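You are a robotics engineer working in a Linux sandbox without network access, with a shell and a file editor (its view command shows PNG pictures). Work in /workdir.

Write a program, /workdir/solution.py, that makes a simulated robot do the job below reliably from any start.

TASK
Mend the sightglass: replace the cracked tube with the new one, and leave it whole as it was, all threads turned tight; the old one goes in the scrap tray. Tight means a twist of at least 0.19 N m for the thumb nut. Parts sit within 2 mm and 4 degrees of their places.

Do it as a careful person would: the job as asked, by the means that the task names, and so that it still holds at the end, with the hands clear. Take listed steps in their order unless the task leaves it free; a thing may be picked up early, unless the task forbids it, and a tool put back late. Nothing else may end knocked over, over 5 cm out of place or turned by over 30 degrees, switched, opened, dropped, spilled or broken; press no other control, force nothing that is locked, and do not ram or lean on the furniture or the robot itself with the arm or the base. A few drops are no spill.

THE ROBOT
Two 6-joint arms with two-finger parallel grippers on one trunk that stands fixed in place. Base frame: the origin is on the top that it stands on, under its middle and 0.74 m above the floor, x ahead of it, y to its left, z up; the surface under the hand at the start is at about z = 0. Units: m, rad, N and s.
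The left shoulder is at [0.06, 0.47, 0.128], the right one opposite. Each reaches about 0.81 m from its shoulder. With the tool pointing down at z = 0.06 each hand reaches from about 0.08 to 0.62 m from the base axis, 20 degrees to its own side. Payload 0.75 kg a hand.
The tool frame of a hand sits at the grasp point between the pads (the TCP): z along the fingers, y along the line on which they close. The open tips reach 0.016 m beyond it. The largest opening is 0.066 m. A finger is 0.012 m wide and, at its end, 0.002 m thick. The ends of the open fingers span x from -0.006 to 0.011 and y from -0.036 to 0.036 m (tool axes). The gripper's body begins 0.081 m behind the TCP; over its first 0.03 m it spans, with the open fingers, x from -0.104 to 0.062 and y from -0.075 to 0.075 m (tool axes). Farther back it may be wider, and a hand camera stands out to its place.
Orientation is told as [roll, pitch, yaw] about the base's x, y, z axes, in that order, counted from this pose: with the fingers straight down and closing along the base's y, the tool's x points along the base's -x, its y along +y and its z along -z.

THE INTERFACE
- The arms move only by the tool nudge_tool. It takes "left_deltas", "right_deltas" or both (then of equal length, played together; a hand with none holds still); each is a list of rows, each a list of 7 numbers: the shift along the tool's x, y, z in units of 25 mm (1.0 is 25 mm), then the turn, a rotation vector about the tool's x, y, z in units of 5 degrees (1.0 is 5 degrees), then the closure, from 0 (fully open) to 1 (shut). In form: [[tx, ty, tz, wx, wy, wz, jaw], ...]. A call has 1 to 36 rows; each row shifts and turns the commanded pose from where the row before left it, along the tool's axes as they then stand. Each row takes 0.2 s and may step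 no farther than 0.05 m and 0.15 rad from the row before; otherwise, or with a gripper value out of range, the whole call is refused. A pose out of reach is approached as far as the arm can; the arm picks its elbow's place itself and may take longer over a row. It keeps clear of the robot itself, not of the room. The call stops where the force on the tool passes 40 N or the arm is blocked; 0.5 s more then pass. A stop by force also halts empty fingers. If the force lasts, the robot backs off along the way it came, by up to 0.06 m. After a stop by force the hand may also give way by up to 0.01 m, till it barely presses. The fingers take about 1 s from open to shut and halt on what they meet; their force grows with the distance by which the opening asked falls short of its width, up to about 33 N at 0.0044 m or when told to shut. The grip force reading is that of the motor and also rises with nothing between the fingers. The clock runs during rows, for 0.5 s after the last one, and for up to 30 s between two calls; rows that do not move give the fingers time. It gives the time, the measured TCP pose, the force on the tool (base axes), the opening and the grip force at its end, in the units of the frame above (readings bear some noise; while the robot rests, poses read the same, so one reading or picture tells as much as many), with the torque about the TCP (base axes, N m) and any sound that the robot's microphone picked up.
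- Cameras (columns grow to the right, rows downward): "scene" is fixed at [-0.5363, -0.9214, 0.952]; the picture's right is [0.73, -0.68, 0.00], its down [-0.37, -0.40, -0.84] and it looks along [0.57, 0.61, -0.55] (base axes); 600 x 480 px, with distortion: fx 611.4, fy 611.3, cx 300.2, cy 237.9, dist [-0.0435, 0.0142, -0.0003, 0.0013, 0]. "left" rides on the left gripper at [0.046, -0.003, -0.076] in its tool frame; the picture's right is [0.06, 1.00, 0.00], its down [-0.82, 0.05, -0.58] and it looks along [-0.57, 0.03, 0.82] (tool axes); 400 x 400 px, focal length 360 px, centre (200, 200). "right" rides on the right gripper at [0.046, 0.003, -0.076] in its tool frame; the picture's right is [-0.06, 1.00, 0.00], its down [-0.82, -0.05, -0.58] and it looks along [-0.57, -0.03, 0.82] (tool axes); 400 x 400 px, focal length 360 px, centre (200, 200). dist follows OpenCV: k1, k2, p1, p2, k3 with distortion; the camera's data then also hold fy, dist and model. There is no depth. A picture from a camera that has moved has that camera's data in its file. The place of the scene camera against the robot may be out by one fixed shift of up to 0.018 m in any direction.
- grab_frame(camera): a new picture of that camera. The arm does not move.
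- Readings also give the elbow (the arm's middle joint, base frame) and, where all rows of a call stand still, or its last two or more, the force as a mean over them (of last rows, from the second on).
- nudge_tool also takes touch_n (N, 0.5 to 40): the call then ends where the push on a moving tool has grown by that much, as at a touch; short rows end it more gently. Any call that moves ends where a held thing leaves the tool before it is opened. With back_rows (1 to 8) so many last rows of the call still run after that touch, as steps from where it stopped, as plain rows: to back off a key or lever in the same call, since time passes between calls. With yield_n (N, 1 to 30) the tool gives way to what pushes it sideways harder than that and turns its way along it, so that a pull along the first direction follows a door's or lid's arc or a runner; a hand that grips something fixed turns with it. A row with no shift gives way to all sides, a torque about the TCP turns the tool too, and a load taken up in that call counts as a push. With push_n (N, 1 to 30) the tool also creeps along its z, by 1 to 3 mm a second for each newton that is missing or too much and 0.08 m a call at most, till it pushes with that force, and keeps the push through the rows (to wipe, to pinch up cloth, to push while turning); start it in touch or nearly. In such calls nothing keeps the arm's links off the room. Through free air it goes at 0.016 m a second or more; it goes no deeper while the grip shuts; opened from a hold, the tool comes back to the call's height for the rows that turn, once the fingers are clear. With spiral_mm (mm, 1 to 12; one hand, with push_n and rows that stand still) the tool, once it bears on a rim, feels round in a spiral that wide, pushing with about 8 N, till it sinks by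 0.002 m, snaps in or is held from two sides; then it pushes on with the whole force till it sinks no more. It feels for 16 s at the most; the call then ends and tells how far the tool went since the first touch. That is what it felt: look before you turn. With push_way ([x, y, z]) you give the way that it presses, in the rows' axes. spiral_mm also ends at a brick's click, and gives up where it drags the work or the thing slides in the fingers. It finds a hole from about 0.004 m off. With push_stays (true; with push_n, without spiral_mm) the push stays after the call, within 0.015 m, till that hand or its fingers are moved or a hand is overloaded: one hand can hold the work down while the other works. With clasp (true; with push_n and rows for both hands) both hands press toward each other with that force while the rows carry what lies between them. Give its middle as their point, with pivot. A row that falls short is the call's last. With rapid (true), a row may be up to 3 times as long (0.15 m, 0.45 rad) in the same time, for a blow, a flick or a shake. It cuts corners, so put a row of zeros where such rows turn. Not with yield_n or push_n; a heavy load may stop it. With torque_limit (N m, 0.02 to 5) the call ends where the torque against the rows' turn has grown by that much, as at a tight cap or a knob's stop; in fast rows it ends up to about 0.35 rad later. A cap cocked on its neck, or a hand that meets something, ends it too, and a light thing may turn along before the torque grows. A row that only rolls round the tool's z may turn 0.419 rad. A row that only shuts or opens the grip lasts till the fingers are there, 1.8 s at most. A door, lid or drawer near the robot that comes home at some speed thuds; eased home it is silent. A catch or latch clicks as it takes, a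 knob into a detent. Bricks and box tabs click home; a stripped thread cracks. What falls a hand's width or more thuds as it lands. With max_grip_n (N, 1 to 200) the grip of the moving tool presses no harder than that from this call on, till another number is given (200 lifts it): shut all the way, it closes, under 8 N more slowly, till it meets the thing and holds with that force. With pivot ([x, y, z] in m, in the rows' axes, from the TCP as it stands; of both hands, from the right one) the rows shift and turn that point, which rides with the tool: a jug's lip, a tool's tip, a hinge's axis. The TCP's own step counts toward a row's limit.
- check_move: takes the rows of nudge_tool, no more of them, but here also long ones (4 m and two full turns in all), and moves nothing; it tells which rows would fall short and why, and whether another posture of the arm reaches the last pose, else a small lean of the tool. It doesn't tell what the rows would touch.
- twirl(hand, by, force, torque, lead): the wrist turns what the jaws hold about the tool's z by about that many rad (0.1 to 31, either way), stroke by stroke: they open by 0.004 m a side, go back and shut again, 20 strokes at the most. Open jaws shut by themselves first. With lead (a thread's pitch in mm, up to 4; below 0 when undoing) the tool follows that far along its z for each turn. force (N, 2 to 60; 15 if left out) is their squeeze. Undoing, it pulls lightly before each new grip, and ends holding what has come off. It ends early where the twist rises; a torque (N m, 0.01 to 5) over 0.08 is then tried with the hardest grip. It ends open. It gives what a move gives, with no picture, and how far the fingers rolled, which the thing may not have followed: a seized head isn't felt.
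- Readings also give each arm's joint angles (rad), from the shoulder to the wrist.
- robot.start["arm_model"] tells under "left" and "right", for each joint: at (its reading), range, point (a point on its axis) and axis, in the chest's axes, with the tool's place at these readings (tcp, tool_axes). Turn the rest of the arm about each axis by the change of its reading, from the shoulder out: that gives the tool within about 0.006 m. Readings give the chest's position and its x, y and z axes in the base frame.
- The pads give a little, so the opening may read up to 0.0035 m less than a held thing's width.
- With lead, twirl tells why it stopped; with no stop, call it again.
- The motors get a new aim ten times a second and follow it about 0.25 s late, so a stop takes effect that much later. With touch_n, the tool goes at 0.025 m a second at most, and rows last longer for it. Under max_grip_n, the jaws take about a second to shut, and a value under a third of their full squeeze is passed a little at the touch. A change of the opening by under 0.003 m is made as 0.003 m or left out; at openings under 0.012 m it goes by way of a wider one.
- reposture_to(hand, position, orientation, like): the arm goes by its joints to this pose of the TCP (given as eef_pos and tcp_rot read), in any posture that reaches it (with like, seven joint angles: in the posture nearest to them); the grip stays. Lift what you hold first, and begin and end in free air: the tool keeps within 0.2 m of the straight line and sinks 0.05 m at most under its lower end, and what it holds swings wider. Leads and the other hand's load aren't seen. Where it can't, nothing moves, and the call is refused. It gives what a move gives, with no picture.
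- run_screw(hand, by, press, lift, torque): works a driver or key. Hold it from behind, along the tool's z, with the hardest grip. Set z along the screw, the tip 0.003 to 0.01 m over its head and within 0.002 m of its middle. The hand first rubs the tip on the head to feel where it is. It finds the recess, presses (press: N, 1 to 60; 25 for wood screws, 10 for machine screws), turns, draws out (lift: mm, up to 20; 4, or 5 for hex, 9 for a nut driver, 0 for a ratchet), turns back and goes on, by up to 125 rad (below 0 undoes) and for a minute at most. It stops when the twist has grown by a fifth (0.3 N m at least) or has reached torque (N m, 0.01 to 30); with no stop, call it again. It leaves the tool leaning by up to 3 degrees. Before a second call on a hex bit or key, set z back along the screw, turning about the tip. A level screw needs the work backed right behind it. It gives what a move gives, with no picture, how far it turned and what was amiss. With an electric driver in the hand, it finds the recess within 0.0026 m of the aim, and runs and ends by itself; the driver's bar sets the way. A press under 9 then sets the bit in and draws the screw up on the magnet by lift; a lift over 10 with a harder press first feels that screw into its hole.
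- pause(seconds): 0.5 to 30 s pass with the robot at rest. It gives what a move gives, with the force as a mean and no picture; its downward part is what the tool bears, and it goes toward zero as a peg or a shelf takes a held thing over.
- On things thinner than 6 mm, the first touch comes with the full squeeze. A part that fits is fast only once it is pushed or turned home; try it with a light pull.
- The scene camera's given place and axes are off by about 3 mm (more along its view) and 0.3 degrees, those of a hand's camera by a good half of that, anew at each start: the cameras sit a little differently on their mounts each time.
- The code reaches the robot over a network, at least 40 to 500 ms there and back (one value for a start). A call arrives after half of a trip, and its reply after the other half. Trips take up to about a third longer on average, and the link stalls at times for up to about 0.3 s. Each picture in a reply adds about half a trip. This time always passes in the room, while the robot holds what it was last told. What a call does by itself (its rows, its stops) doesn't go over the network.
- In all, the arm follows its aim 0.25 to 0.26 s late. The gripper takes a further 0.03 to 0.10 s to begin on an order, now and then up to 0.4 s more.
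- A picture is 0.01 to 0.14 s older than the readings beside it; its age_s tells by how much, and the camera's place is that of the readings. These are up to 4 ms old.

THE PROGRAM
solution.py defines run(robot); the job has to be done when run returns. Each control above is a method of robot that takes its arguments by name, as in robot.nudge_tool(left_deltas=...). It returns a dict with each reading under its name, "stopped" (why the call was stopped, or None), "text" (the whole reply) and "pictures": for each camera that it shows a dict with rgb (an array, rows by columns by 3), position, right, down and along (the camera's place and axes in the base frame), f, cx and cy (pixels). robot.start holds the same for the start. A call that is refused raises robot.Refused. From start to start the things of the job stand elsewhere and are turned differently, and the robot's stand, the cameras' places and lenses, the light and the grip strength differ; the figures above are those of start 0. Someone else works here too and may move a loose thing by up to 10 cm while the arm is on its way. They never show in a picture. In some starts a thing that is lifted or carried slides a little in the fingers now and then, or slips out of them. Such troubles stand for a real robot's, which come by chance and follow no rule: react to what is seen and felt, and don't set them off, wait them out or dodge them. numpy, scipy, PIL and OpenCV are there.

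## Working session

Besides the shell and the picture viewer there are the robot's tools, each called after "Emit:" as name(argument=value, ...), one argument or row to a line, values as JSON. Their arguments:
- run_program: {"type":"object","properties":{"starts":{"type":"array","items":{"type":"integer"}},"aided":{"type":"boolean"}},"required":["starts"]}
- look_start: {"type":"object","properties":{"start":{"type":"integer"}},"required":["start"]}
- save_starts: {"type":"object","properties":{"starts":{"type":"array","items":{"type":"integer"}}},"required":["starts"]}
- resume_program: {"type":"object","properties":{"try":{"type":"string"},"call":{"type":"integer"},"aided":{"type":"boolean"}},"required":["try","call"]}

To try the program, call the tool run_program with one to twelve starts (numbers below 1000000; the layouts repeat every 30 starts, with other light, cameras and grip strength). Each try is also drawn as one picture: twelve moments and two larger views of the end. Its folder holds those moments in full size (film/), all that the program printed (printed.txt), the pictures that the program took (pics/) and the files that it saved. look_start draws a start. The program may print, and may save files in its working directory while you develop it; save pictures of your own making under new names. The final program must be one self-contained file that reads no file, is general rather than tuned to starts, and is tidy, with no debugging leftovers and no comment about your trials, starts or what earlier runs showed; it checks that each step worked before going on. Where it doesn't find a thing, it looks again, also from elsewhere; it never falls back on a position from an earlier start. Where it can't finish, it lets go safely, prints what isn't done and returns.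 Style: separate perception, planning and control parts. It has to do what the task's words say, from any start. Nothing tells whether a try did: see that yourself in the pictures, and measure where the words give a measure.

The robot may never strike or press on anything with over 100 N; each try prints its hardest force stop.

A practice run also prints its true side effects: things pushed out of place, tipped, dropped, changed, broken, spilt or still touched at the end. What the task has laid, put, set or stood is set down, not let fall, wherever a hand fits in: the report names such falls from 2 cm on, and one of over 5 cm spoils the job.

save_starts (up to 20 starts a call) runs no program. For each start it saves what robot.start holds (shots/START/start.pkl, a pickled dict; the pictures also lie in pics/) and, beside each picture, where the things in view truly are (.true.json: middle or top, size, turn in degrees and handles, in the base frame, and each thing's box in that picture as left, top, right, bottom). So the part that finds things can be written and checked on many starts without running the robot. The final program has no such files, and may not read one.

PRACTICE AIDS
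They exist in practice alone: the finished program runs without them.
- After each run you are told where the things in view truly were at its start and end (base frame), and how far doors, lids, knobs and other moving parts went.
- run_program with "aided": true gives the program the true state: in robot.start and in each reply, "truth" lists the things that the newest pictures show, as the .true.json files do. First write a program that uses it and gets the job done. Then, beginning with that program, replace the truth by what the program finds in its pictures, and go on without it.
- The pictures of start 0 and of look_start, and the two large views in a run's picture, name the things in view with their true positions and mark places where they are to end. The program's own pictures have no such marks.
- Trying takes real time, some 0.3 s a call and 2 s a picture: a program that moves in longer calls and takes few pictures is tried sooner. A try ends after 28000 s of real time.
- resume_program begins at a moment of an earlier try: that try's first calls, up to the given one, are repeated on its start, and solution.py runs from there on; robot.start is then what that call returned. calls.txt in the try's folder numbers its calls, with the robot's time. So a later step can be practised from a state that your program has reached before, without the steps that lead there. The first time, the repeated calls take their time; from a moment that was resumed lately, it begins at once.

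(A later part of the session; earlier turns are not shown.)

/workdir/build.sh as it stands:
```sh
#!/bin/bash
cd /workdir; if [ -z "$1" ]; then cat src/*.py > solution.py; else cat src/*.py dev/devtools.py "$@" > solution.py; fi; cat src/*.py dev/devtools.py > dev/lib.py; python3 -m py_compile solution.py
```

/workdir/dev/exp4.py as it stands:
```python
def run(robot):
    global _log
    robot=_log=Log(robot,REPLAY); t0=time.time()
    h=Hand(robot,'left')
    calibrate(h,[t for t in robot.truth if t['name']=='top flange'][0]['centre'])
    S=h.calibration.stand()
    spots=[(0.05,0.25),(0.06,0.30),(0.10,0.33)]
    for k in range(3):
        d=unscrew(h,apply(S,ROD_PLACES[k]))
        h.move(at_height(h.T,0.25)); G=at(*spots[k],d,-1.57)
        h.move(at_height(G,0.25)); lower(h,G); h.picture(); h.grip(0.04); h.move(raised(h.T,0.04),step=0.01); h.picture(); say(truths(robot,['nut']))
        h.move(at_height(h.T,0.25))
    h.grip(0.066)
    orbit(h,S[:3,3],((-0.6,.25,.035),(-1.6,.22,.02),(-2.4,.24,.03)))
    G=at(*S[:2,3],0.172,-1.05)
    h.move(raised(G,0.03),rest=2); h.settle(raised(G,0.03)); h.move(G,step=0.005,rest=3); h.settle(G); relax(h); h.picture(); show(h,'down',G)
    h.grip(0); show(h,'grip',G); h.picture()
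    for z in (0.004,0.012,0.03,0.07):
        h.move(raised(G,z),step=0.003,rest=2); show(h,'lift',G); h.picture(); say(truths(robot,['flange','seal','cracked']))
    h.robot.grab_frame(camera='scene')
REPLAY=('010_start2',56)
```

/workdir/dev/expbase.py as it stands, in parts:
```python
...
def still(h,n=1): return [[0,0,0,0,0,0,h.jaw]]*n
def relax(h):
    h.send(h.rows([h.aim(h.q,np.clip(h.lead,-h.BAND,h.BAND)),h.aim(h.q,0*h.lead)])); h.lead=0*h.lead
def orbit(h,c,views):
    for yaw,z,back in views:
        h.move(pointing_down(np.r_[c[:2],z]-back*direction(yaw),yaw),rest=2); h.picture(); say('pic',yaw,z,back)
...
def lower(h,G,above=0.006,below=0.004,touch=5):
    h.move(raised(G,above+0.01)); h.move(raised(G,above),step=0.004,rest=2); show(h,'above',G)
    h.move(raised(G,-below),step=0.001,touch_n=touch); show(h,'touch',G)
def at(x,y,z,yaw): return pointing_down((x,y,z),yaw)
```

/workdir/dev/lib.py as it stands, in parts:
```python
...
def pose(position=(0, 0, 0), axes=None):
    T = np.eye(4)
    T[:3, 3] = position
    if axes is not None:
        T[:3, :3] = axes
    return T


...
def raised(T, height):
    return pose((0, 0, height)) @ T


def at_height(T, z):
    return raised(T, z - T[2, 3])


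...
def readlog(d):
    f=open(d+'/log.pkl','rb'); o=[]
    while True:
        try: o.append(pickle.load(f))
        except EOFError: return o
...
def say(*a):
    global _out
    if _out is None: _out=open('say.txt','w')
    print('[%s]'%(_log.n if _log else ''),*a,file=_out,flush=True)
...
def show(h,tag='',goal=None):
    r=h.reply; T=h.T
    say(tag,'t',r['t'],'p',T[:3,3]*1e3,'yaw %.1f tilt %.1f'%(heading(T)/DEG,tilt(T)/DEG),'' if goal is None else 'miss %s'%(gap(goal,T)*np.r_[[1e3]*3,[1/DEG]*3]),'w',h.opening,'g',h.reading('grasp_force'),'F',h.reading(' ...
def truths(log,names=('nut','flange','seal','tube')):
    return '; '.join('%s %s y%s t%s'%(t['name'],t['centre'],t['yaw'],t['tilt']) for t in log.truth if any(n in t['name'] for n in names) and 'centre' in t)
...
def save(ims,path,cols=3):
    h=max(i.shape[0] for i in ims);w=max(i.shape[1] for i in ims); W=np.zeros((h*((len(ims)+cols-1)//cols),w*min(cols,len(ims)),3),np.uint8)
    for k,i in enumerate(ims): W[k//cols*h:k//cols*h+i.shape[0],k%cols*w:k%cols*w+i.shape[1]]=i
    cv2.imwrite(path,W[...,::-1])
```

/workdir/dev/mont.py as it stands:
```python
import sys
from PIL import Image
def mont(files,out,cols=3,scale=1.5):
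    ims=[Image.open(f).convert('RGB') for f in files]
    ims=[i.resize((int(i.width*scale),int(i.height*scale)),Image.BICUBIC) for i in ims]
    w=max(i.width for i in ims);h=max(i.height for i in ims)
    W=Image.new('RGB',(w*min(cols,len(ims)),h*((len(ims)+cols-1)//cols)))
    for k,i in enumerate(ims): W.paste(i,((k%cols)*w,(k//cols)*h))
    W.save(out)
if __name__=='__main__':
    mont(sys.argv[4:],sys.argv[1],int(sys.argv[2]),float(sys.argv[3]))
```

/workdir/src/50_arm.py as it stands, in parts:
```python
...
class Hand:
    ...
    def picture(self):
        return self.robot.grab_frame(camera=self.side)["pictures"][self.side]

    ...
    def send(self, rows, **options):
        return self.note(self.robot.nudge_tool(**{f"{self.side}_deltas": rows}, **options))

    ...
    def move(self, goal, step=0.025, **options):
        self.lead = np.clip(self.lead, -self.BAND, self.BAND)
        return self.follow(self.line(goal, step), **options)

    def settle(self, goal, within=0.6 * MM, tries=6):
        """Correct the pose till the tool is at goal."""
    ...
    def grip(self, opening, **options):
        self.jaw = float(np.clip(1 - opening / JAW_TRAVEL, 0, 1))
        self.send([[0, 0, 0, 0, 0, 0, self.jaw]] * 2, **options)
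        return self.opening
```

```bash
cd /workdir/runs/011_start2/pics; python3 /workdir/dev/mont.py /tmp/m.png 4 1.0 080_left.png 083_left.png 192_left.png 195_left.png 199_left.png 201_left.png 204_left.png 215_left.png 218_left.png 222_left.png 224_left.png 226_left.png; head -c 600 ../calls.txt; tail -3 ../calls.txt
```

```text
1 2.8 s nudge_tool
2 2.9 s grab_frame
3 5.7 s nudge_tool
4 5.8 s grab_frame
5 8.4 s nudge_tool
6 8.4 s grab_frame
7 11.2 s nudge_tool
8 11.3 s grab_frame
9 14.1 s nudge_tool
10 14.2 s grab_frame
11 17.4 s nudge_tool
12 17.5 s grab_frame
13 19.3 s nudge_tool
14 20.6 s nudge_tool
15 22.9 s nudge_tool
16 24.3 s nudge_tool
17 25.9 s nudge_tool
18 27.5 s nudge_tool
19 29.1 s nudge_tool
20 30.8 s nudge_tool
21 32.4 s nudge_tool
22 34.0 s nudge_tool
23 36.1 s nudge_tool
24 37.7 s nudge_tool
25 39.3 s nudge_tool
26 40.9 s nudge_tool
27 42.5 s nudge_tool
28 44.1 s nudge_tool
29 45.7 s nudge_tool
30 46.188 384.4 s nudge_tool
189 384.5 s grab_frame
190 384.6 s grab_frame
```

View /tmp/m.png

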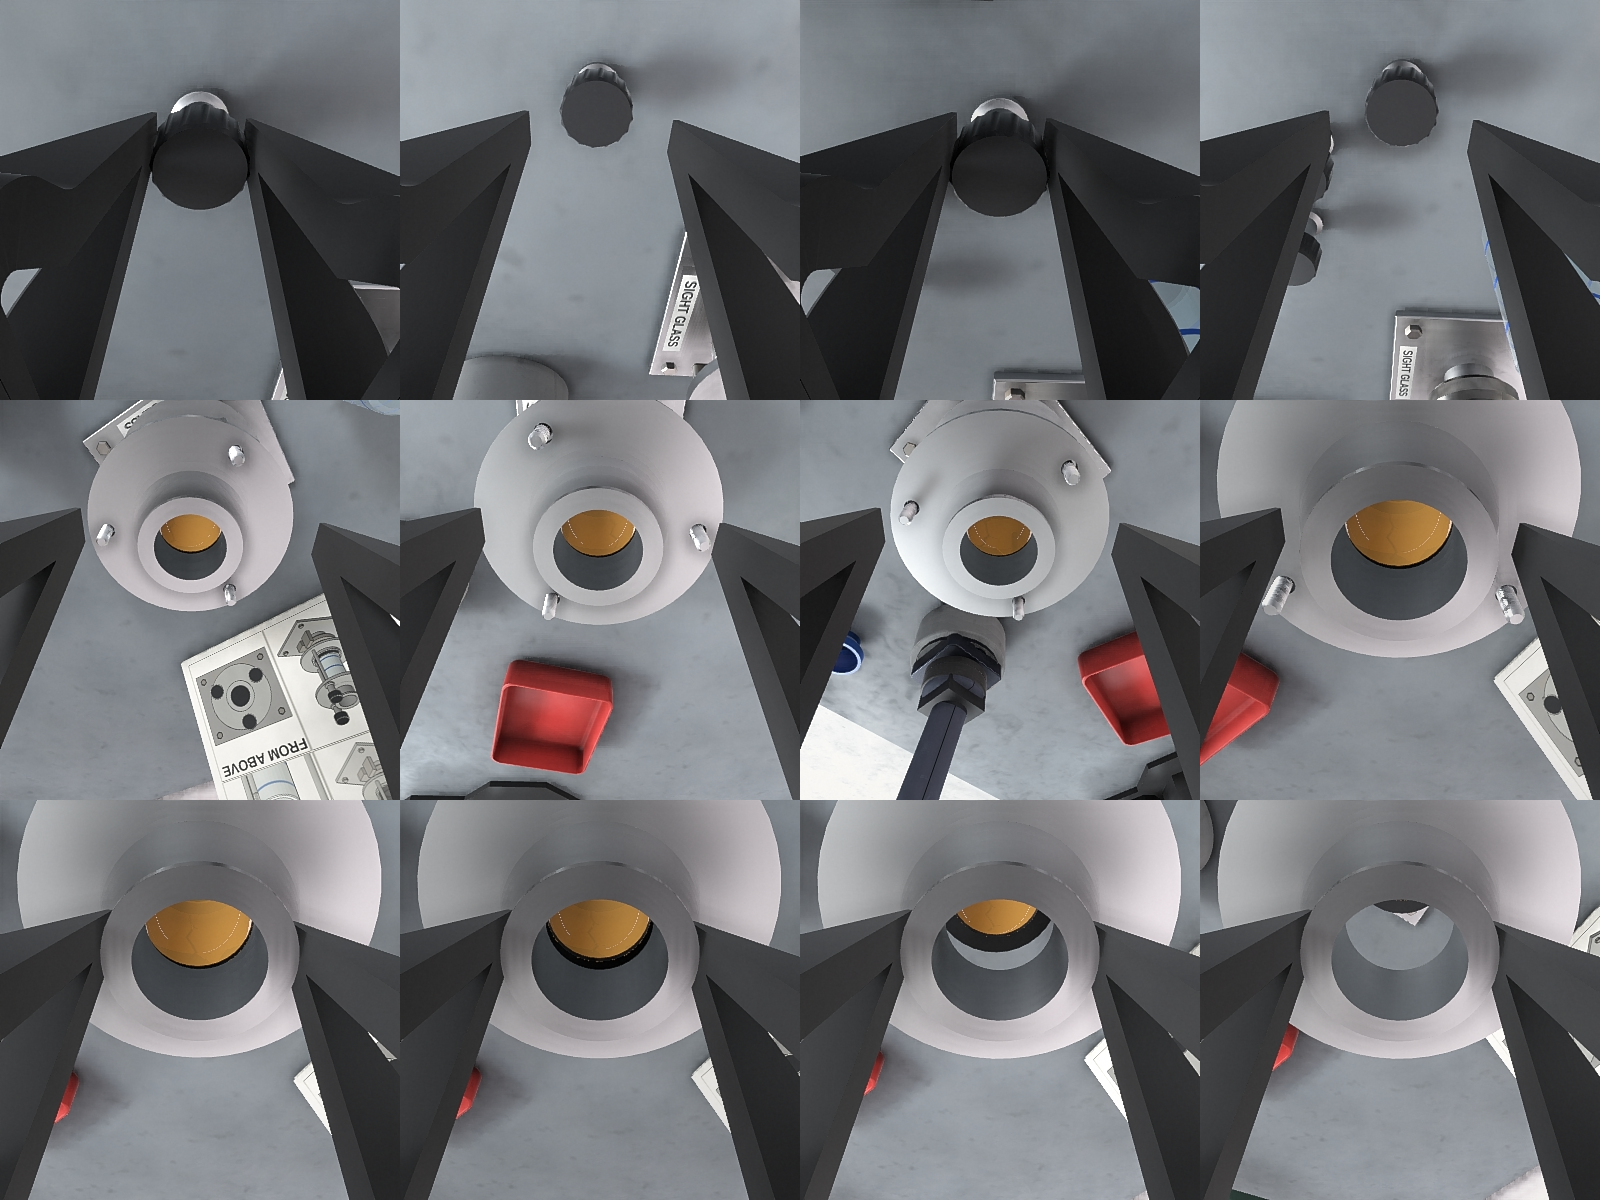

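```bash
cd /workdir; python3 - <<'EOF'
s=open('dev/exp4.py').read()
s=s.replace("REPLAY=('010_start2',56)",'''    P=at(0.24,0.37,0.172-0.136,-2.09)
    h.move(at_height(P,0.24)); lower(h,P); h.picture(); h.grip(0.066); h.move(raised(h.T,0.03),step=0.01); h.picture(); say(truths(robot,['flange']))
    h.move(at_height(h.T,0.12)); h.picture()
    h.move(at_height(h.T,0.24))
    orbit(h,S[:3,3],((-0.6,.25,.035),(-1.6,.22,.03),(-2.4,.24,.05),(0.3,.2,.04),(-1.05,.18,0.02)))
    G=at(*S[:2,3],0.148,-1.05)
    h.move(raised(G,0.03),rest=2); h.settle(raised(G,0.03)); h.move(G,step=0.005,rest=3); h.settle(G); relax(h); h.picture(); show(h,'down',G)
    h.grip(0,max_grip_n=10); h.send(still(h,3)); show(h,'grip',G); h.picture()
    for z in (0.004,0.008,0.015,0.03,0.05):
        h.move(raised(G,z),step=0.002,rest=2); show(h,'lift',G); h.picture(); say(truths(robot,['seal','cracked']))
REPLAY=('011_start2',190)''')
open('dev/exp4.py','w').write(s)
EOF
./build.sh dev/expbase.py dev/exp4.py
```

```text
(no output)
```

Emit:
resume_program(
  try="011_start2",
  call=190,
  aided=true,
)

```text
start 2: the program ran to its end; ended at 456 s after 47 calls; force stops 0; side effects: sg seal is still touched; picture: runs/012_start2/film.png
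truly, at the start (base frame, m): new tube middle [0.177, 0.252, 0.038], turned 138.0 degrees; top flange middle [0.17, 0.11, 0.152], turned -90.0 degrees; thumb nut middle [0.214, 0.11, 0.164], turned -90.0 degrees; thumb nut middle [0.148, 0.148, 0.164], turned -90.0 degrees; thumb nut middle [0.148, 0.072, 0.164], turned -90.0 degrees; cracked tube middle [0.17, 0.11, 0.099], turned -90.0 degrees; scrap tray top [0.119, -0.193, 0.004], turned -103.0 degrees; leaflet middle [0.454, 0.189, 0.133], turned -87.0 degrees
truly, at the end (base frame, m): rubber seal middle [0.17, 0.11, 0.064], turned -93.0 degrees; new tube middle [0.177, 0.252, 0.038], turned 138.0 degrees; rubber seal middle [0.171, 0.111, 0.183], turned -90.0 degrees; top flange middle [0.246, 0.375, 0.017], turned -149.0 degrees; thumb nut middle [0.058, 0.253, 0.018], turned -150.0 degrees; thumb nut middle [0.066, 0.302, 0.018], turned -142.0 degrees; thumb nut middle [0.106, 0.331, 0.018], turned -139.0 degrees; cracked tube middle [0.171, 0.111, 0.146], turned -90.0 degrees; scrap tray top [0.119, -0.193, 0.004], turned -103.0 degrees; leaflet middle [0.454, 0.189, 0.133], turned -87.0 degrees; can bell middle [-0.1, 0.09, 0.015], turned -77.0 degrees; scrap tray middle [0.119, -0.193, 0.02], turned -103.0 degrees
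```

```bash
cd /workdir; cat > dev/after.sh <<'EOF'
#!/bin/bash
# after.sh N : say lines after call N of the newest run
d=$(ls -d /workdir/runs/*/ | tail -1); echo $d; awk -v n=$1 '{k=substr($1,2)+0; if(k>n) print}' $d/say.txt | cut -c1-${2:-230}
EOF
chmod +x dev/after.sh; dev/after.sh 190; cd $(ls -d runs/*/ | tail -1); python3 /workdir/dev/mont.py /tmp/m.png 4 1.0 $(ls pics/*left.png | tail -15 | head -12)
```

```text
/workdir/runs/012_start2/
[193] above t 394.9 p [239.51 370.73  40.02] yaw -119.4 tilt 0.3 miss [-0.49  0.73  4.02 -0.18  0.27  0.38] w 0.0483 g 32.7 F [-0.5, 1.1, 0.2] T [0.03, 0.22, 0.04]  
[194] touch t 396.3 p [239.66 370.8   37.39] yaw -119.3 tilt 0.3 miss [-0.34  0.8   1.39 -0.29  0.01  0.4 ] w 0.0483 g 33.0 F [-0.3, 1.1, -1.5] T [-0.25, -0.4, 0.03] stopped in row 4 (left hand): the force on the tool changed by a
[198] top flange [0.246, 0.375, 0.017] y-149.0 t0
[203] pic -0.6 0.25 0.035
[205] pic -1.6 0.22 0.03
[207] pic -2.4 0.24 0.05
[209] pic 0.3 0.2 0.04
[211] pic -1.05 0.18 0.02
[224] down t 441.0 p [160.75 107.37 148.42] yaw -60.2 tilt 0.1 miss [ 0.59 -0.25  0.42 -0.04 -0.12 -0.03] w 0.0661 g 0.0 F [2.0, -3.4, 0.6] T [0.07, 0.09, -0.02]  
[226] grip t 444.5 p [160.35 107.88 148.62] yaw -60.2 tilt 0.2 miss [ 0.19  0.26  0.62  0.13 -0.15 -0.03] w 0.0497 g 9.5 F [0.7, -2.0, 0.4] T [-0.08, 0.09, 0.01]  
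[228] lift t 446.0 p [159.12 108.16 151.68] yaw -60.5 tilt 0.4 miss [-1.05  0.54  3.68 -0.08  0.35 -0.29] w 0.0469 g 8.6 F [0.2, -2.6, -6.3] T [-0.06, -0.12, -0.04]  
[229] rubber seal [0.169, 0.109, 0.064] y-90.0 t1; rubber seal [0.169, 0.11, 0.137] y-90.0 t180; cracked tube [0.169, 0.11, 0.1] y-90.0 t1
[230] lift t 447.8 p [160.19 106.8  156.95] yaw -60.4 tilt 0.1 miss [ 0.02 -0.82  8.95 -0.09  0.07 -0.2 ] w 0.0465 g 10.0 F [0.5, -0.4, -6.5] T [-0.26, 0.01, -0.02]  
[231] rubber seal [0.171, 0.108, 0.068] y-90.0 t1; rubber seal [0.17, 0.109, 0.142] y-90.0 t180; cracked tube [0.17, 0.109, 0.104] y-90.0 t1
[232] lift t 449.7 p [160.17 106.95 162.91] yaw -59.9 tilt 0.3 miss [ 0.   -0.66 14.91 -0.17 -0.2   0.29] w 0.0465 g 10.0 F [1.1, -1.5, -5.8] T [-0.24, 0.02, 0.01]  
[233] rubber seal [0.172, 0.109, 0.074] y-90.0 t2; rubber seal [0.171, 0.109, 0.147] y-90.0 t179; cracked tube [0.171, 0.109, 0.11] y-90.0 t1
[234] lift t 452.5 p [159.86 107.99 177.95] yaw -60.0 tilt 0.1 miss [-0.31  0.38 29.95 -0.04  0.12  0.18] w 0.0465 g 10.1 F [-0.1, -0.7, -6.0] T [-0.2, -0.12, -0.04]  
[235] rubber seal [0.17, 0.11, 0.064] y-93.0 t0; rubber seal [0.17, 0.11, 0.162] y-90.0 t179; cracked tube [0.171, 0.11, 0.125] y-90.0 t1
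[236] lift t 455.8 p [160.26 108.12 198.93] yaw -60.4 tilt 0.1 miss [ 0.09  0.5  50.93  0.11 -0.09 -0.23] w 0.0465 g 9.4 F [1.6, -0.5, -7.0] T [-0.25, 0.01, 0.01]  
[237] rubber seal [0.17, 0.11, 0.064] y-93.0 t0; rubber seal [0.171, 0.111, 0.183] y-90.0 t179; cracked tube [0.171, 0.111, 0.146] y-90.0 t1
```

View /tmp/m.png

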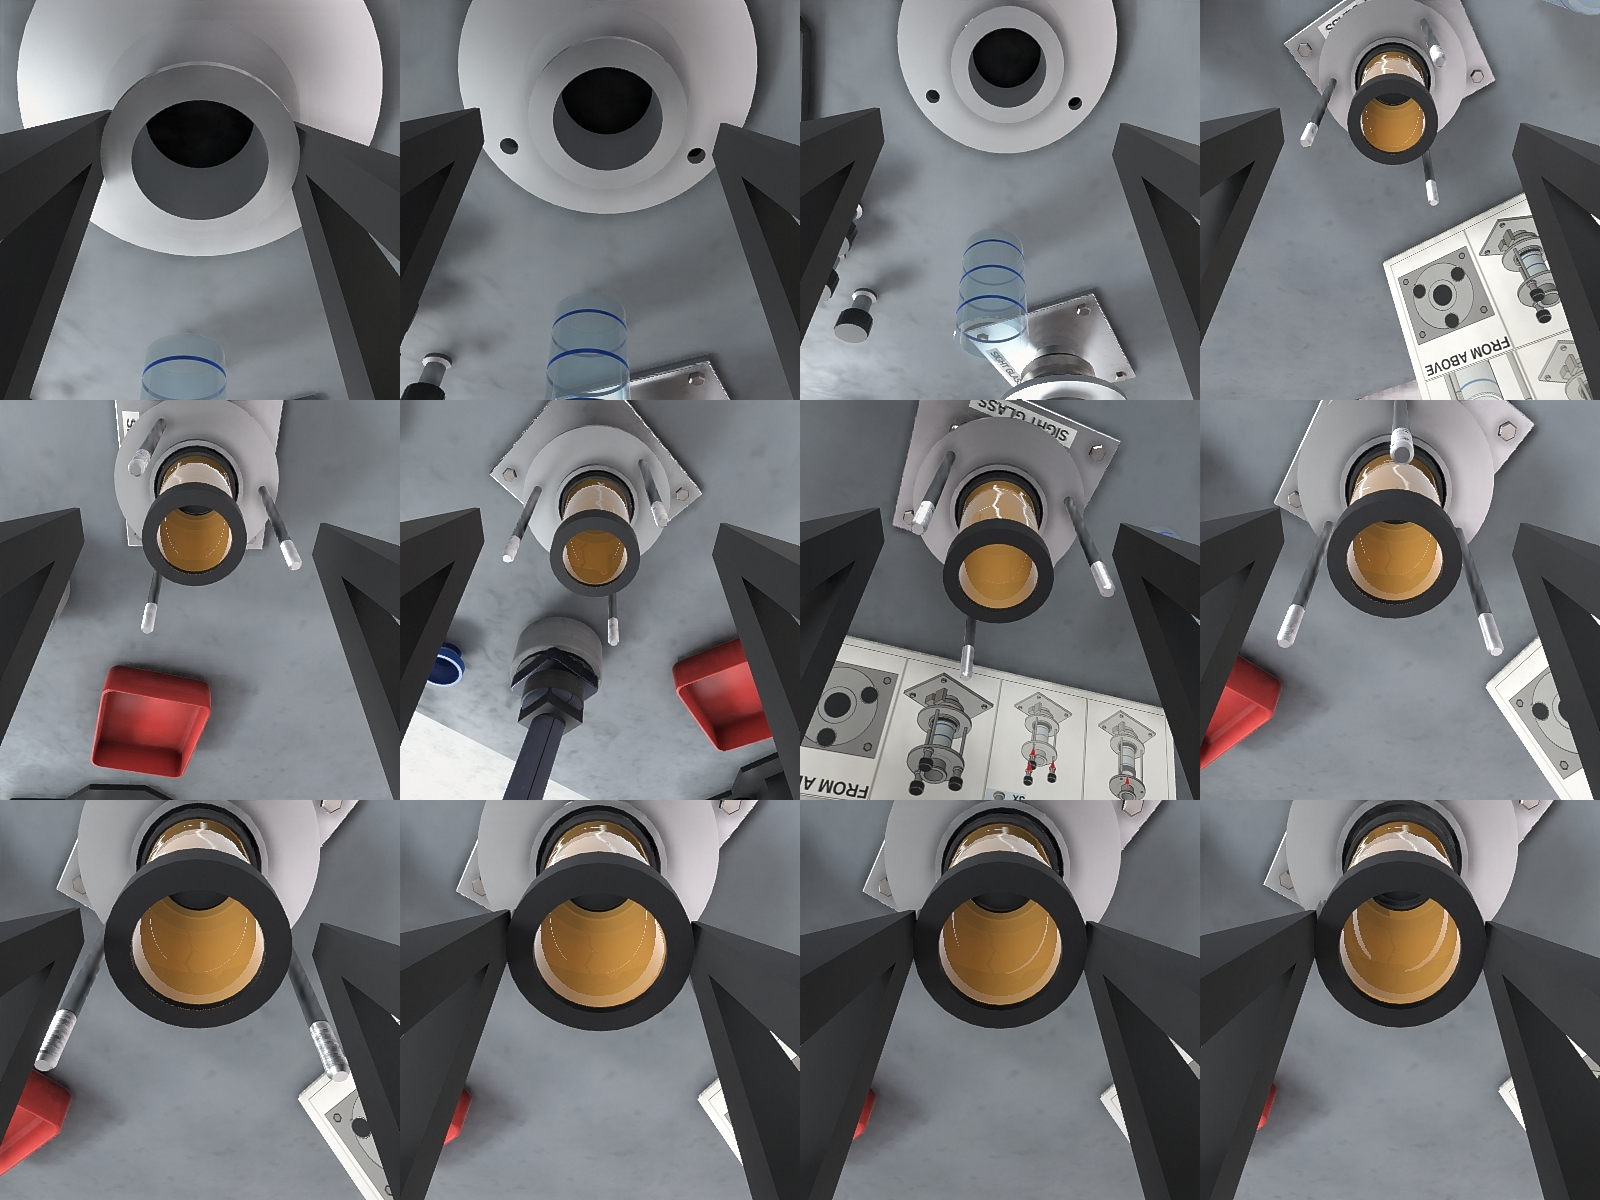

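```bash
cd /workdir; python3 - <<'EOF'
s=open('dev/exp4.py').read()
s=s.replace("max_grip_n=10","max_grip_n=2").replace("REPLAY=('011_start2',190)",'''    Q=at(0.11,0.37+0.02,0.148-0.129,-1.57)
    h.move(at_height(h.T,0.21)); h.move(at_height(Q,0.21)); lower(h,Q); h.picture(); h.grip(0.066); h.move(raised(h.T,0.03),step=0.01); h.picture(); say(truths(robot,['seal']))
    h.move(at_height(h.T,0.22))
    orbit(h,S[:3,3],((-0.6,.22,.035),(-2.1,.2,.03)))
    G=at(*S[:2,3],0.132,-2.09)
    h.move(raised(G,0.04),rest=2); h.settle(raised(G,0.04)); h.move(G,step=0.005,rest=3); h.settle(G); relax(h); h.picture(); show(h,'down',G)
    h.grip(0,max_grip_n=12); h.send(still(h,3)); show(h,'grip',G); h.picture()
    for z in (0.004,0.008,0.015,0.03,0.05):
        h.move(raised(G,z),step=0.002,rest=2); show(h,'lift',G); h.picture(); say(truths(robot,['seal','cracked']))
REPLAY=('012_start2',224)''')
s=s.replace("Q=at(0.11,0.37+0.02,","Q=at(0.26,0.26,")
open('dev/exp4.py','w').write(s)
EOF
./build.sh dev/expbase.py dev/exp4.py
```

```text
(no output)
```

Emit:
resume_program(
  try="012_start2",
  call=224,
  aided=true,
)

```text
start 2: the program ran to its end; ended at 519 s after 53 calls; force stops 0; side effects: none; picture: runs/013_start2/film.png
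truly, at the start (base frame, m): new tube middle [0.177, 0.252, 0.038], turned 138.0 degrees; top flange middle [0.17, 0.11, 0.152], turned -90.0 degrees; thumb nut middle [0.214, 0.11, 0.164], turned -90.0 degrees; thumb nut middle [0.148, 0.148, 0.164], turned -90.0 degrees; thumb nut middle [0.148, 0.072, 0.164], turned -90.0 degrees; cracked tube middle [0.17, 0.11, 0.099], turned -90.0 degrees; scrap tray top [0.119, -0.193, 0.004], turned -103.0 degrees; leaflet middle [0.454, 0.189, 0.133], turned -87.0 degrees
truly, at the end (base frame, m): rubber seal middle [0.171, 0.11, 0.064], turned -91.0 degrees; new tube middle [0.177, 0.252, 0.038], turned 138.0 degrees; top flange middle [0.246, 0.375, 0.017], turned -149.0 degrees; thumb nut middle [0.058, 0.253, 0.018], turned -150.0 degrees; thumb nut middle [0.066, 0.302, 0.018], turned -142.0 degrees; thumb nut middle [0.106, 0.331, 0.018], turned -139.0 degrees; cracked tube middle [0.269, 0.258, 0.038], turned -115.0 degrees; scrap tray top [0.119, -0.193, 0.004], turned -103.0 degrees; leaflet middle [0.454, 0.189, 0.133], turned -87.0 degrees; can bell middle [-0.1, 0.09, 0.015], turned -77.0 degrees; scrap tray middle [0.119, -0.193, 0.02], turned -103.0 degrees
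```

```bash
cd /workdir; dev/after.sh 224; cd $(ls -d runs/*/ | tail -1); ls pics/*left.png | wc -l;  python3 /workdir/dev/mont.py /tmp/m.png 4 1.0 $(ls pics/*left.png | sed -n '2p;4p;7,13p;15,17p')
```

```text
/workdir/runs/013_start2/
[226] grip t 447.7 p [159.76 107.69 148.82] yaw -60.2 tilt 0.1 miss [-0.41  0.07  0.82 -0.03 -0.12 -0.03] w 0.05 g 2.6 F [-0.8, 0.5, 0.3] T [-0.21, -0.15, 0.0]  
[228] lift t 449.3 p [160.2  108.44 151.7 ] yaw -60.3 tilt 0.5 miss [ 0.03  0.82  3.7   0.22  0.42 -0.19] w 0.0465 g 12.1 F [0.8, -2.9, -4.1] T [-0.01, 0.04, 0.01]  
[229] rubber seal [0.171, 0.11, 0.064] y-90.0 t0; rubber seal [0.171, 0.111, 0.136] y-90.0 t180; cracked tube [0.171, 0.11, 0.099] y-90.0 t0
[230] lift t 451.0 p [160.78 107.46 155.68] yaw -60.4 tilt 0.3 miss [ 0.61 -0.16  7.68  0.06  0.25 -0.2 ] w 0.0469 g 2.9 F [0.3, 0.4, -6.5] T [-0.23, -0.02, 0.0]  
[231] rubber seal [0.171, 0.11, 0.066] y-90.0 t1; rubber seal [0.171, 0.11, 0.139] y-90.0 t180; cracked tube [0.171, 0.11, 0.102] y-90.0 t0
[232] lift t 453.0 p [160.25 107.73 163.14] yaw -59.9 tilt 0.1 miss [ 0.09  0.12 15.14  0.07 -0.04  0.28] w 0.0469 g 3.4 F [0.1, -0.6, -5.9] T [-0.26, 0.02, 0.01]  
[233] rubber seal [0.171, 0.11, 0.064] y-91.0 t0; rubber seal [0.17, 0.11, 0.147] y-90.0 t180; cracked tube [0.17, 0.11, 0.11] y-90.0 t0
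[234] lift t 455.7 p [159.96 108.21 177.94] yaw -60.0 tilt 0.2 miss [-0.2   0.59 29.94  0.22 -0.05  0.18] w 0.0469 g 2.4 F [0.7, -0.2, -6.3] T [-0.26, -0.01, -0.03]  
[235] rubber seal [0.171, 0.11, 0.064] y-91.0 t0; rubber seal [0.17, 0.111, 0.162] y-90.0 t180; cracked tube [0.17, 0.111, 0.125] y-90.0 t0
[236] lift t 459.0 p [159.17 107.71 197.67] yaw -59.9 tilt 0.2 miss [-1.    0.09 49.67  0.06  0.2   0.22] w 0.0469 g 3.1 F [0.3, -1.6, -6.8] T [-0.18, -0.12, 0.05]  
[237] rubber seal [0.171, 0.11, 0.064] y-91.0 t0; rubber seal [0.169, 0.11, 0.181] y-90.0 t180; cracked tube [0.17, 0.11, 0.144] y-90.0 t0
[241] above t 466.9 p [263.02 257.49  31.67] yaw -90.2 tilt 1.3 miss [ 3.02 -2.51 12.67 -0.93 -0.87 -0.23] w 0.0434 g 3.0 F [2.2, 0.0, 8.7] T [0.17, 0.23, 0.06]  
[242] touch t 469.9 p [261.54 258.35  21.23] yaw -90.3 tilt 0.4 miss [ 1.54 -1.65  2.23 -0.23 -0.35 -0.32] w 0.043 g 1.8 F [1.5, -2.6, 1.0] T [0.22, 0.13, -0.01] stopped in row 12 (left hand): the force on the tool changed by as m
[246] rubber seal [0.171, 0.11, 0.064] y-91.0 t0; rubber seal [0.27, 0.257, 0.074] y-115.0 t180
[249] pic -0.6 0.22 0.035
[251] pic -2.1 0.2 0.03
[264] down t 501.0 p [159.96 105.68 133.19] yaw -119.9 tilt 0.2 miss [-0.21 -1.93  1.19 -0.19 -0.16 -0.19] w 0.0661 g 0.0 F [0.6, -0.3, -1.3] T [-0.09, 0.03, 0.02]  
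[266] grip t 507.4 p [160.15 105.78 133.79] yaw -120.1 tilt 0.2 miss [-0.01 -1.83  1.79 -0.19 -0.16 -0.31] w 0.0 g 0.1 F [-1.0, 1.6, -3.7] T [-0.22, -0.17, -0.05]  
[268] lift t 508.9 p [159.5  106.83 135.79] yaw -119.7 tilt 0.5 miss [-0.66 -0.79  3.79 -0.01  0.46  0.07] w 0.0 g 0.1 F [0.9, -3.3, -3.4] T [0.1, 0.01, 0.01]  
[269] rubber seal [0.171, 0.11, 0.064] y-91.0 t0; rubber seal [0.27, 0.257, 0.074] y-115.0 t180; cracked tube [0.269, 0.258, 0.038] y-115.0 t0
[270] lift t 510.6 p [159.28 107.39 140.63] yaw -119.7 tilt 0.1 miss [-0.88 -0.23  8.63 -0.06  0.11  0.05] w 0.0 g 0.2 F [0.2, 0.0, -5.8] T [-0.22, -0.01, 0.03]  
[271] rubber seal [0.171, 0.11, 0.064] y-91.0 t0; rubber seal [0.27, 0.257, 0.074] y-115.0 t180; cracked tube [0.269, 0.258, 0.038] y-115.0 t0
[272] lift t 512.6 p [160.43 106.73 147.89] yaw -119.7 tilt 0.2 miss [ 0.27 -0.89 15.89 -0.19 -0.14  0.01] w 0.0 g 0.0 F [-0.1, 0.3, -7.3] T [-0.23, 0.0, 0.0]  
[273] rubber seal [0.171, 0.11, 0.064] y-91.0 t0; rubber seal [0.27, 0.257, 0.074] y-115.0 t180; cracked tube [0.269, 0.258, 0.038] y-115.0 t0
[274] lift t 515.3 p [160.02 107.77 162.72] yaw -119.7 tilt 0.1 miss [-0.15  0.15 30.72 -0.09  0.09  0.08] w 0.0 g 0.0 F [1.2, -0.8, -5.8] T [-0.22, -0.07, -0.07]  
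[275] rubber seal [0.171, 0.11, 0.064] y-91.0 t0; rubber seal [0.27, 0.257, 0.074] y-115.0 t180; cracked tube [0.269, 0.258, 0.038] y-115.0 t0
[276] lift t 518.4 p [159.61 107.9  182.48] yaw -120.1 tilt 0.2 miss [-0.55  0.28 50.48 -0.13 -0.19 -0.33] w 0.0 g 0.2 F [0.8, -1.6, -5.8] T [-0.23, -0.02, 0.03]  
[277] rubber seal [0.171, 0.11, 0.064] y-91.0 t0; rubber seal [0.27, 0.257, 0.074] y-115.0 t180; cracked tube [0.269, 0.258, 0.038] y-115.0 t0
18
```

View /tmp/m.png

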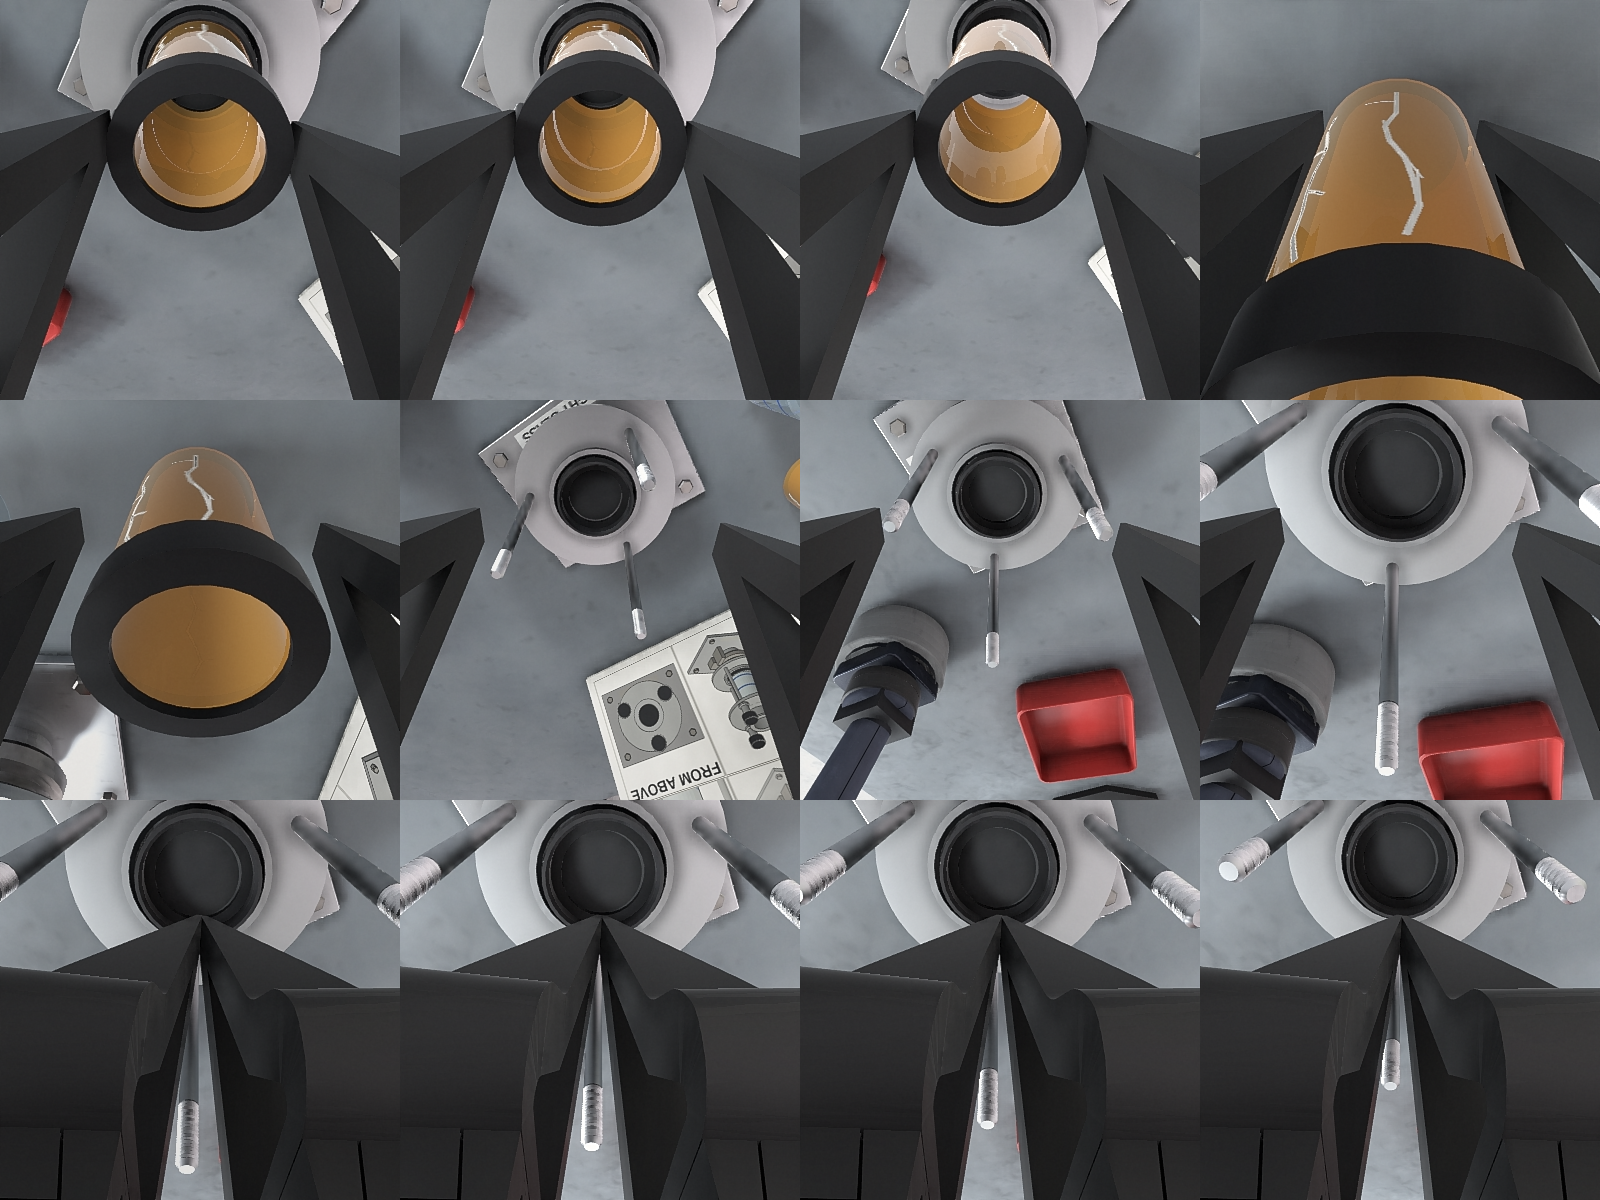

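```bash
cd /workdir; python3 - <<'EOF'
s=open('dev/exp4.py').read()
i=s.index("    h.grip(0,max_grip_n=2)")
open('dev/pre224.py','w').write(s[:i])
EOF
cat > dev/exp5.py <<'EOF'
    def test(tag,G):
        h.send(still(h,5)); show(h,tag,G); h.picture()
        T0=h.T; h.move(raised(T0,0.006),step=0.002,rest=3); show(h,'lift',G); h.picture(); say(truths(robot,['seal','cracked']))
        h.move(T0,step=0.002,rest=3); relax(h)
    for w in (0.0495,0.0485,0.0475):
        h.grip(w); test('w%g'%w,G); h.grip(0.066); h.settle(G); relax(h)
    h.move(raised(G,0.02))
    for z in (0.1535,0.150):
        W=at_height(G@pose((0.0033*-1,0.0215,0)),z)
        h.grip(0.022); h.move(raised(W,0.01),rest=2); h.settle(raised(W,0.008)); h.move(W,step=0.003,rest=3); h.settle(W); relax(h)
        h.grip(0,max_grip_n=4); test('wall',W); h.grip(0.022); h.move(raised(W,0.015))
REPLAY=('012_start2',224)
EOF
./build.sh dev/expbase.py dev/pre224.py dev/exp5.py
```

```text
(no output)
```

Emit:
resume_program(
  try="012_start2",
  call=224,
  aided=true,
)

```text
start 2: the program ran to its end; ended at 554 s after 85 calls; force stops 0; side effects: none; picture: runs/014_start2/film.png
truly, at the start (base frame, m): new tube middle [0.177, 0.252, 0.038], turned 138.0 degrees; top flange middle [0.17, 0.11, 0.152], turned -90.0 degrees; thumb nut middle [0.214, 0.11, 0.164], turned -90.0 degrees; thumb nut middle [0.148, 0.148, 0.164], turned -90.0 degrees; thumb nut middle [0.148, 0.072, 0.164], turned -90.0 degrees; cracked tube middle [0.17, 0.11, 0.099], turned -90.0 degrees; scrap tray top [0.119, -0.193, 0.004], turned -103.0 degrees; leaflet middle [0.454, 0.189, 0.133], turned -87.0 degrees
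truly, at the end (base frame, m): rubber seal middle [0.171, 0.111, 0.063], turned -93.0 degrees; new tube middle [0.177, 0.252, 0.038], turned 138.0 degrees; rubber seal middle [0.172, 0.111, 0.134], turned -92.0 degrees; top flange middle [0.246, 0.375, 0.017], turned -149.0 degrees; thumb nut middle [0.058, 0.253, 0.018], turned -150.0 degrees; thumb nut middle [0.066, 0.302, 0.018], turned -142.0 degrees; thumb nut middle [0.106, 0.331, 0.018], turned -139.0 degrees; cracked tube middle [0.172, 0.111, 0.099], turned -93.0 degrees; scrap tray top [0.119, -0.193, 0.004], turned -103.0 degrees; leaflet middle [0.454, 0.189, 0.133], turned -87.0 degrees; can bell middle [-0.1, 0.09, 0.015], turned -77.0 degrees; scrap tray middle [0.119, -0.193, 0.02], turned -103.0 degrees
```

```bash
cd /workdir; dev/after.sh 224; cd $(ls -d runs/*/ | tail -1); ls pics/*left.png | wc -l;  python3 /workdir/dev/mont.py /tmp/m.png 4 1.0 $(ls pics/*left.png | tail -10 | sed -n '2p;4p;5,10p')
```

```text
/workdir/runs/014_start2/
[226] w0.0495 t 447.3 p [160.36 107.48 148.62] yaw -60.2 tilt 0.1 miss [ 0.19 -0.14  0.62 -0.03 -0.12 -0.03] w 0.0493 g 31.4 F [-0.5, -0.6, -0.3] T [-0.04, -0.08, 0.01]  
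[228] lift t 449.4 p [159.83 108.4  151.64] yaw -60.3 tilt 0.5 miss [-0.34  0.79  3.64  0.46 -0.13 -0.17] w 0.05 g 0.4 F [0.8, -0.2, -0.1] T [-0.23, -0.09, -0.01]  
[229] rubber seal [0.17, 0.11, 0.064] y-90.0 t0; rubber seal [0.17, 0.11, 0.135] y-90.0 t180; cracked tube [0.17, 0.11, 0.099] y-90.0 t0
[241] w0.0485 t 466.3 p [160.66 105.87 148.73] yaw -60.0 tilt 0.2 miss [ 0.49 -1.75  0.73 -0.14 -0.06  0.14] w 0.0497 g 8.1 F [0.6, -1.7, -0.2] T [0.22, 0.02, -0.02]  
[243] lift t 467.9 p [159.83 105.71 152.35] yaw -60.2 tilt 0.1 miss [-0.34 -1.91  4.35  0.06 -0.05 -0.06] w 0.0476 g 1.4 F [-0.7, -0.3, -0.6] T [-0.01, -0.08, 0.0] stopped in row 3 (left hand): the held thing left the tool; the co
[244] rubber seal [0.17, 0.11, 0.065] y-90.0 t1; rubber seal [0.169, 0.109, 0.139] y-90.0 t178; cracked tube [0.169, 0.11, 0.101] y-90.0 t1
[252] w0.0475 t 478.4 p [160.66 107.28 148.2 ] yaw -60.3 tilt 0.3 miss [ 0.5  -0.34  0.2  -0.18 -0.21 -0.13] w 0.0497 g 12.0 F [1.9, -2.5, 0.4] T [0.01, 0.07, 0.03]  
[254] lift t 480.6 p [159.03 107.72 153.12] yaw -60.5 tilt 0.1 miss [-1.13  0.1   5.12 -0.04 -0.11 -0.34] w 0.0497 g 12.9 F [0.7, -0.6, -5.7] T [-0.16, -0.14, -0.04]  
[255] rubber seal [0.166, 0.108, 0.068] y-90.0 t2; rubber seal [0.169, 0.109, 0.141] y-90.0 t178; cracked tube [0.167, 0.108, 0.103] y-90.0 t2
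[278] wall t 514.3 p [179.84 114.16 154.51] yaw -60.2 tilt 0.5 miss [-0.62 -1.3   1.01 -0.53 -0.04  0.  ] w 0.0073 g 11.2 F [3.0, -7.5, 2.2] T [0.29, 0.0, 0.0]  
[280] lift t 516.5 p [179.39 114.48 160.23] yaw -60.1 tilt 0.3 miss [-1.06 -0.97  6.73 -0.3   0.04  0.02] w 0.0073 g 11.5 F [-0.2, -0.7, -6.3] T [-0.19, -0.17, 0.03]  
[281] rubber seal [0.166, 0.108, 0.067] y-91.0 t4; rubber seal [0.169, 0.11, 0.144] y-91.0 t176; cracked tube [0.168, 0.109, 0.102] y-91.0 t4
[302] wall t 547.2 p [179.64 115.3  149.67] yaw -60.8 tilt 0.4 miss [-0.81 -0.16 -0.33 -0.22  0.39 -0.68] w 0.007 g 17.1 F [-1.9, 4.0, -0.6] T [-0.21, -0.17, 0.0]  
[304] lift t 549.3 p [179.41 115.32 154.08] yaw -60.9 tilt 0.4 miss [-1.05 -0.13  4.08 -0.02  0.39 -0.71] w 0.007 g 17.1 F [-1.3, -0.2, -6.1] T [-0.27, 0.01, 0.01]  
[305] rubber seal [0.171, 0.111, 0.064] y-93.0 t0; rubber seal [0.169, 0.111, 0.143] y-93.0 t175; cracked tube [0.171, 0.111, 0.104] y-93.0 t2
11
```

View /tmp/m.png

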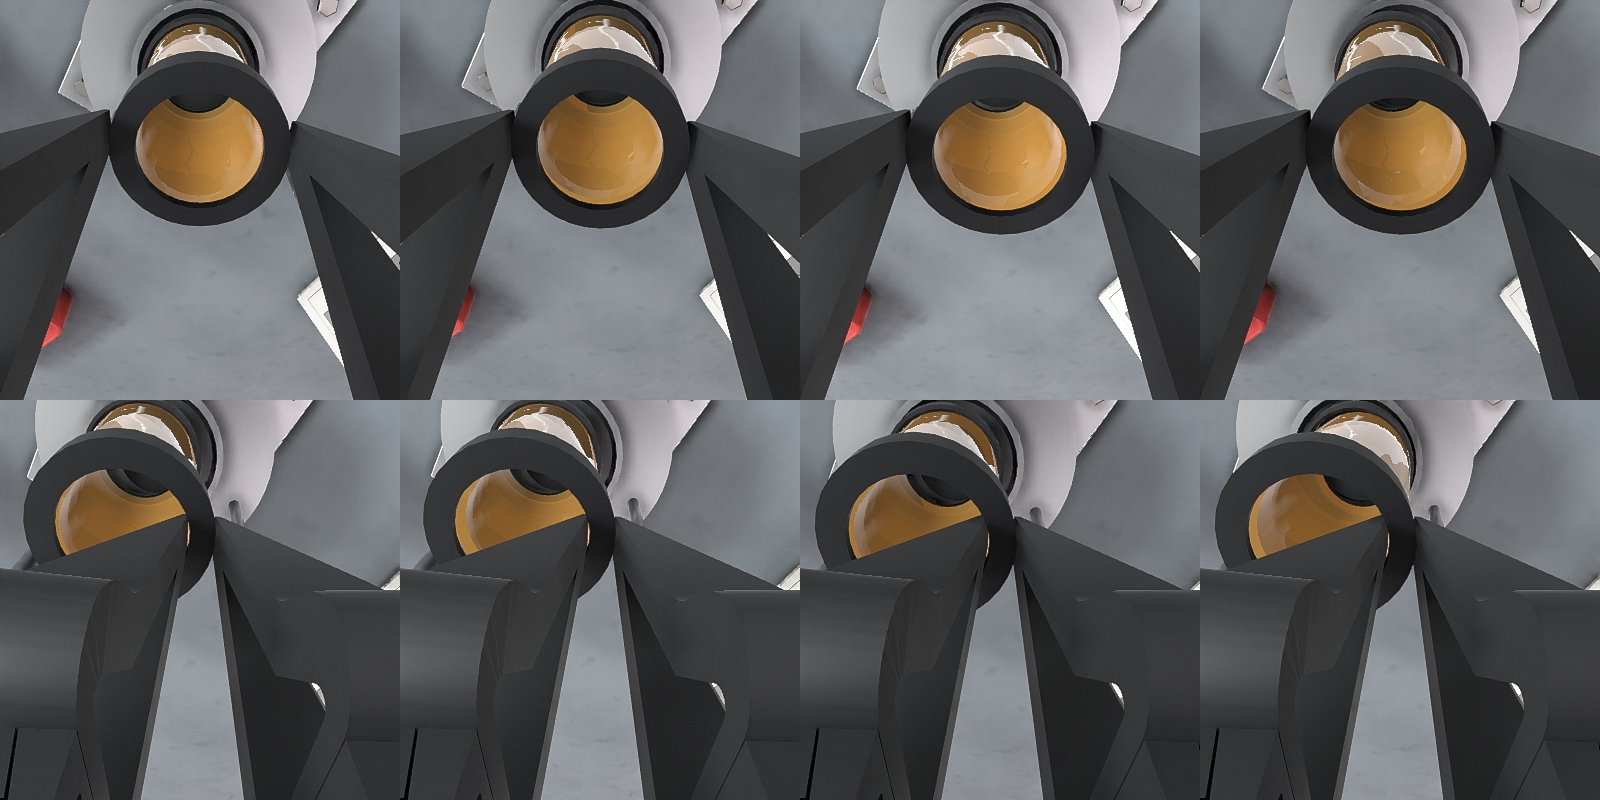

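```bash
cd /workdir; cat > /tmp/a.py <<'EOF'
import sys,pickle; sys.path.insert(0,'dev')
from lib import *
L=readlog('runs/013_start2')
ims=[]
for k,box in ((263+0,None),):
    pass
ks=[k for k,l in enumerate(L) if l[0]=='grab_frame' and k>245]
print(ks)
def crop(k,x0,y0,s,sc,g=0.5):
    im=np.asarray(L[k][2]['pictures']['left']['rgb'])[y0:y0+s,x0:x0+s]
    im=cv2.resize(im,None,fx=sc,fy=sc,interpolation=cv2.INTER_CUBIC); return (255*(im/255.)**g).astype(np.uint8)
save([crop(ks[3],110,0,180,4.2),crop(ks[2],130,20,130,5.8)],'/tmp/m.png',2)
EOF
python3 /tmp/a.py
```

```text
[246, 249, 251, 264, 267, 269, 271, 273, 275, 277]
```

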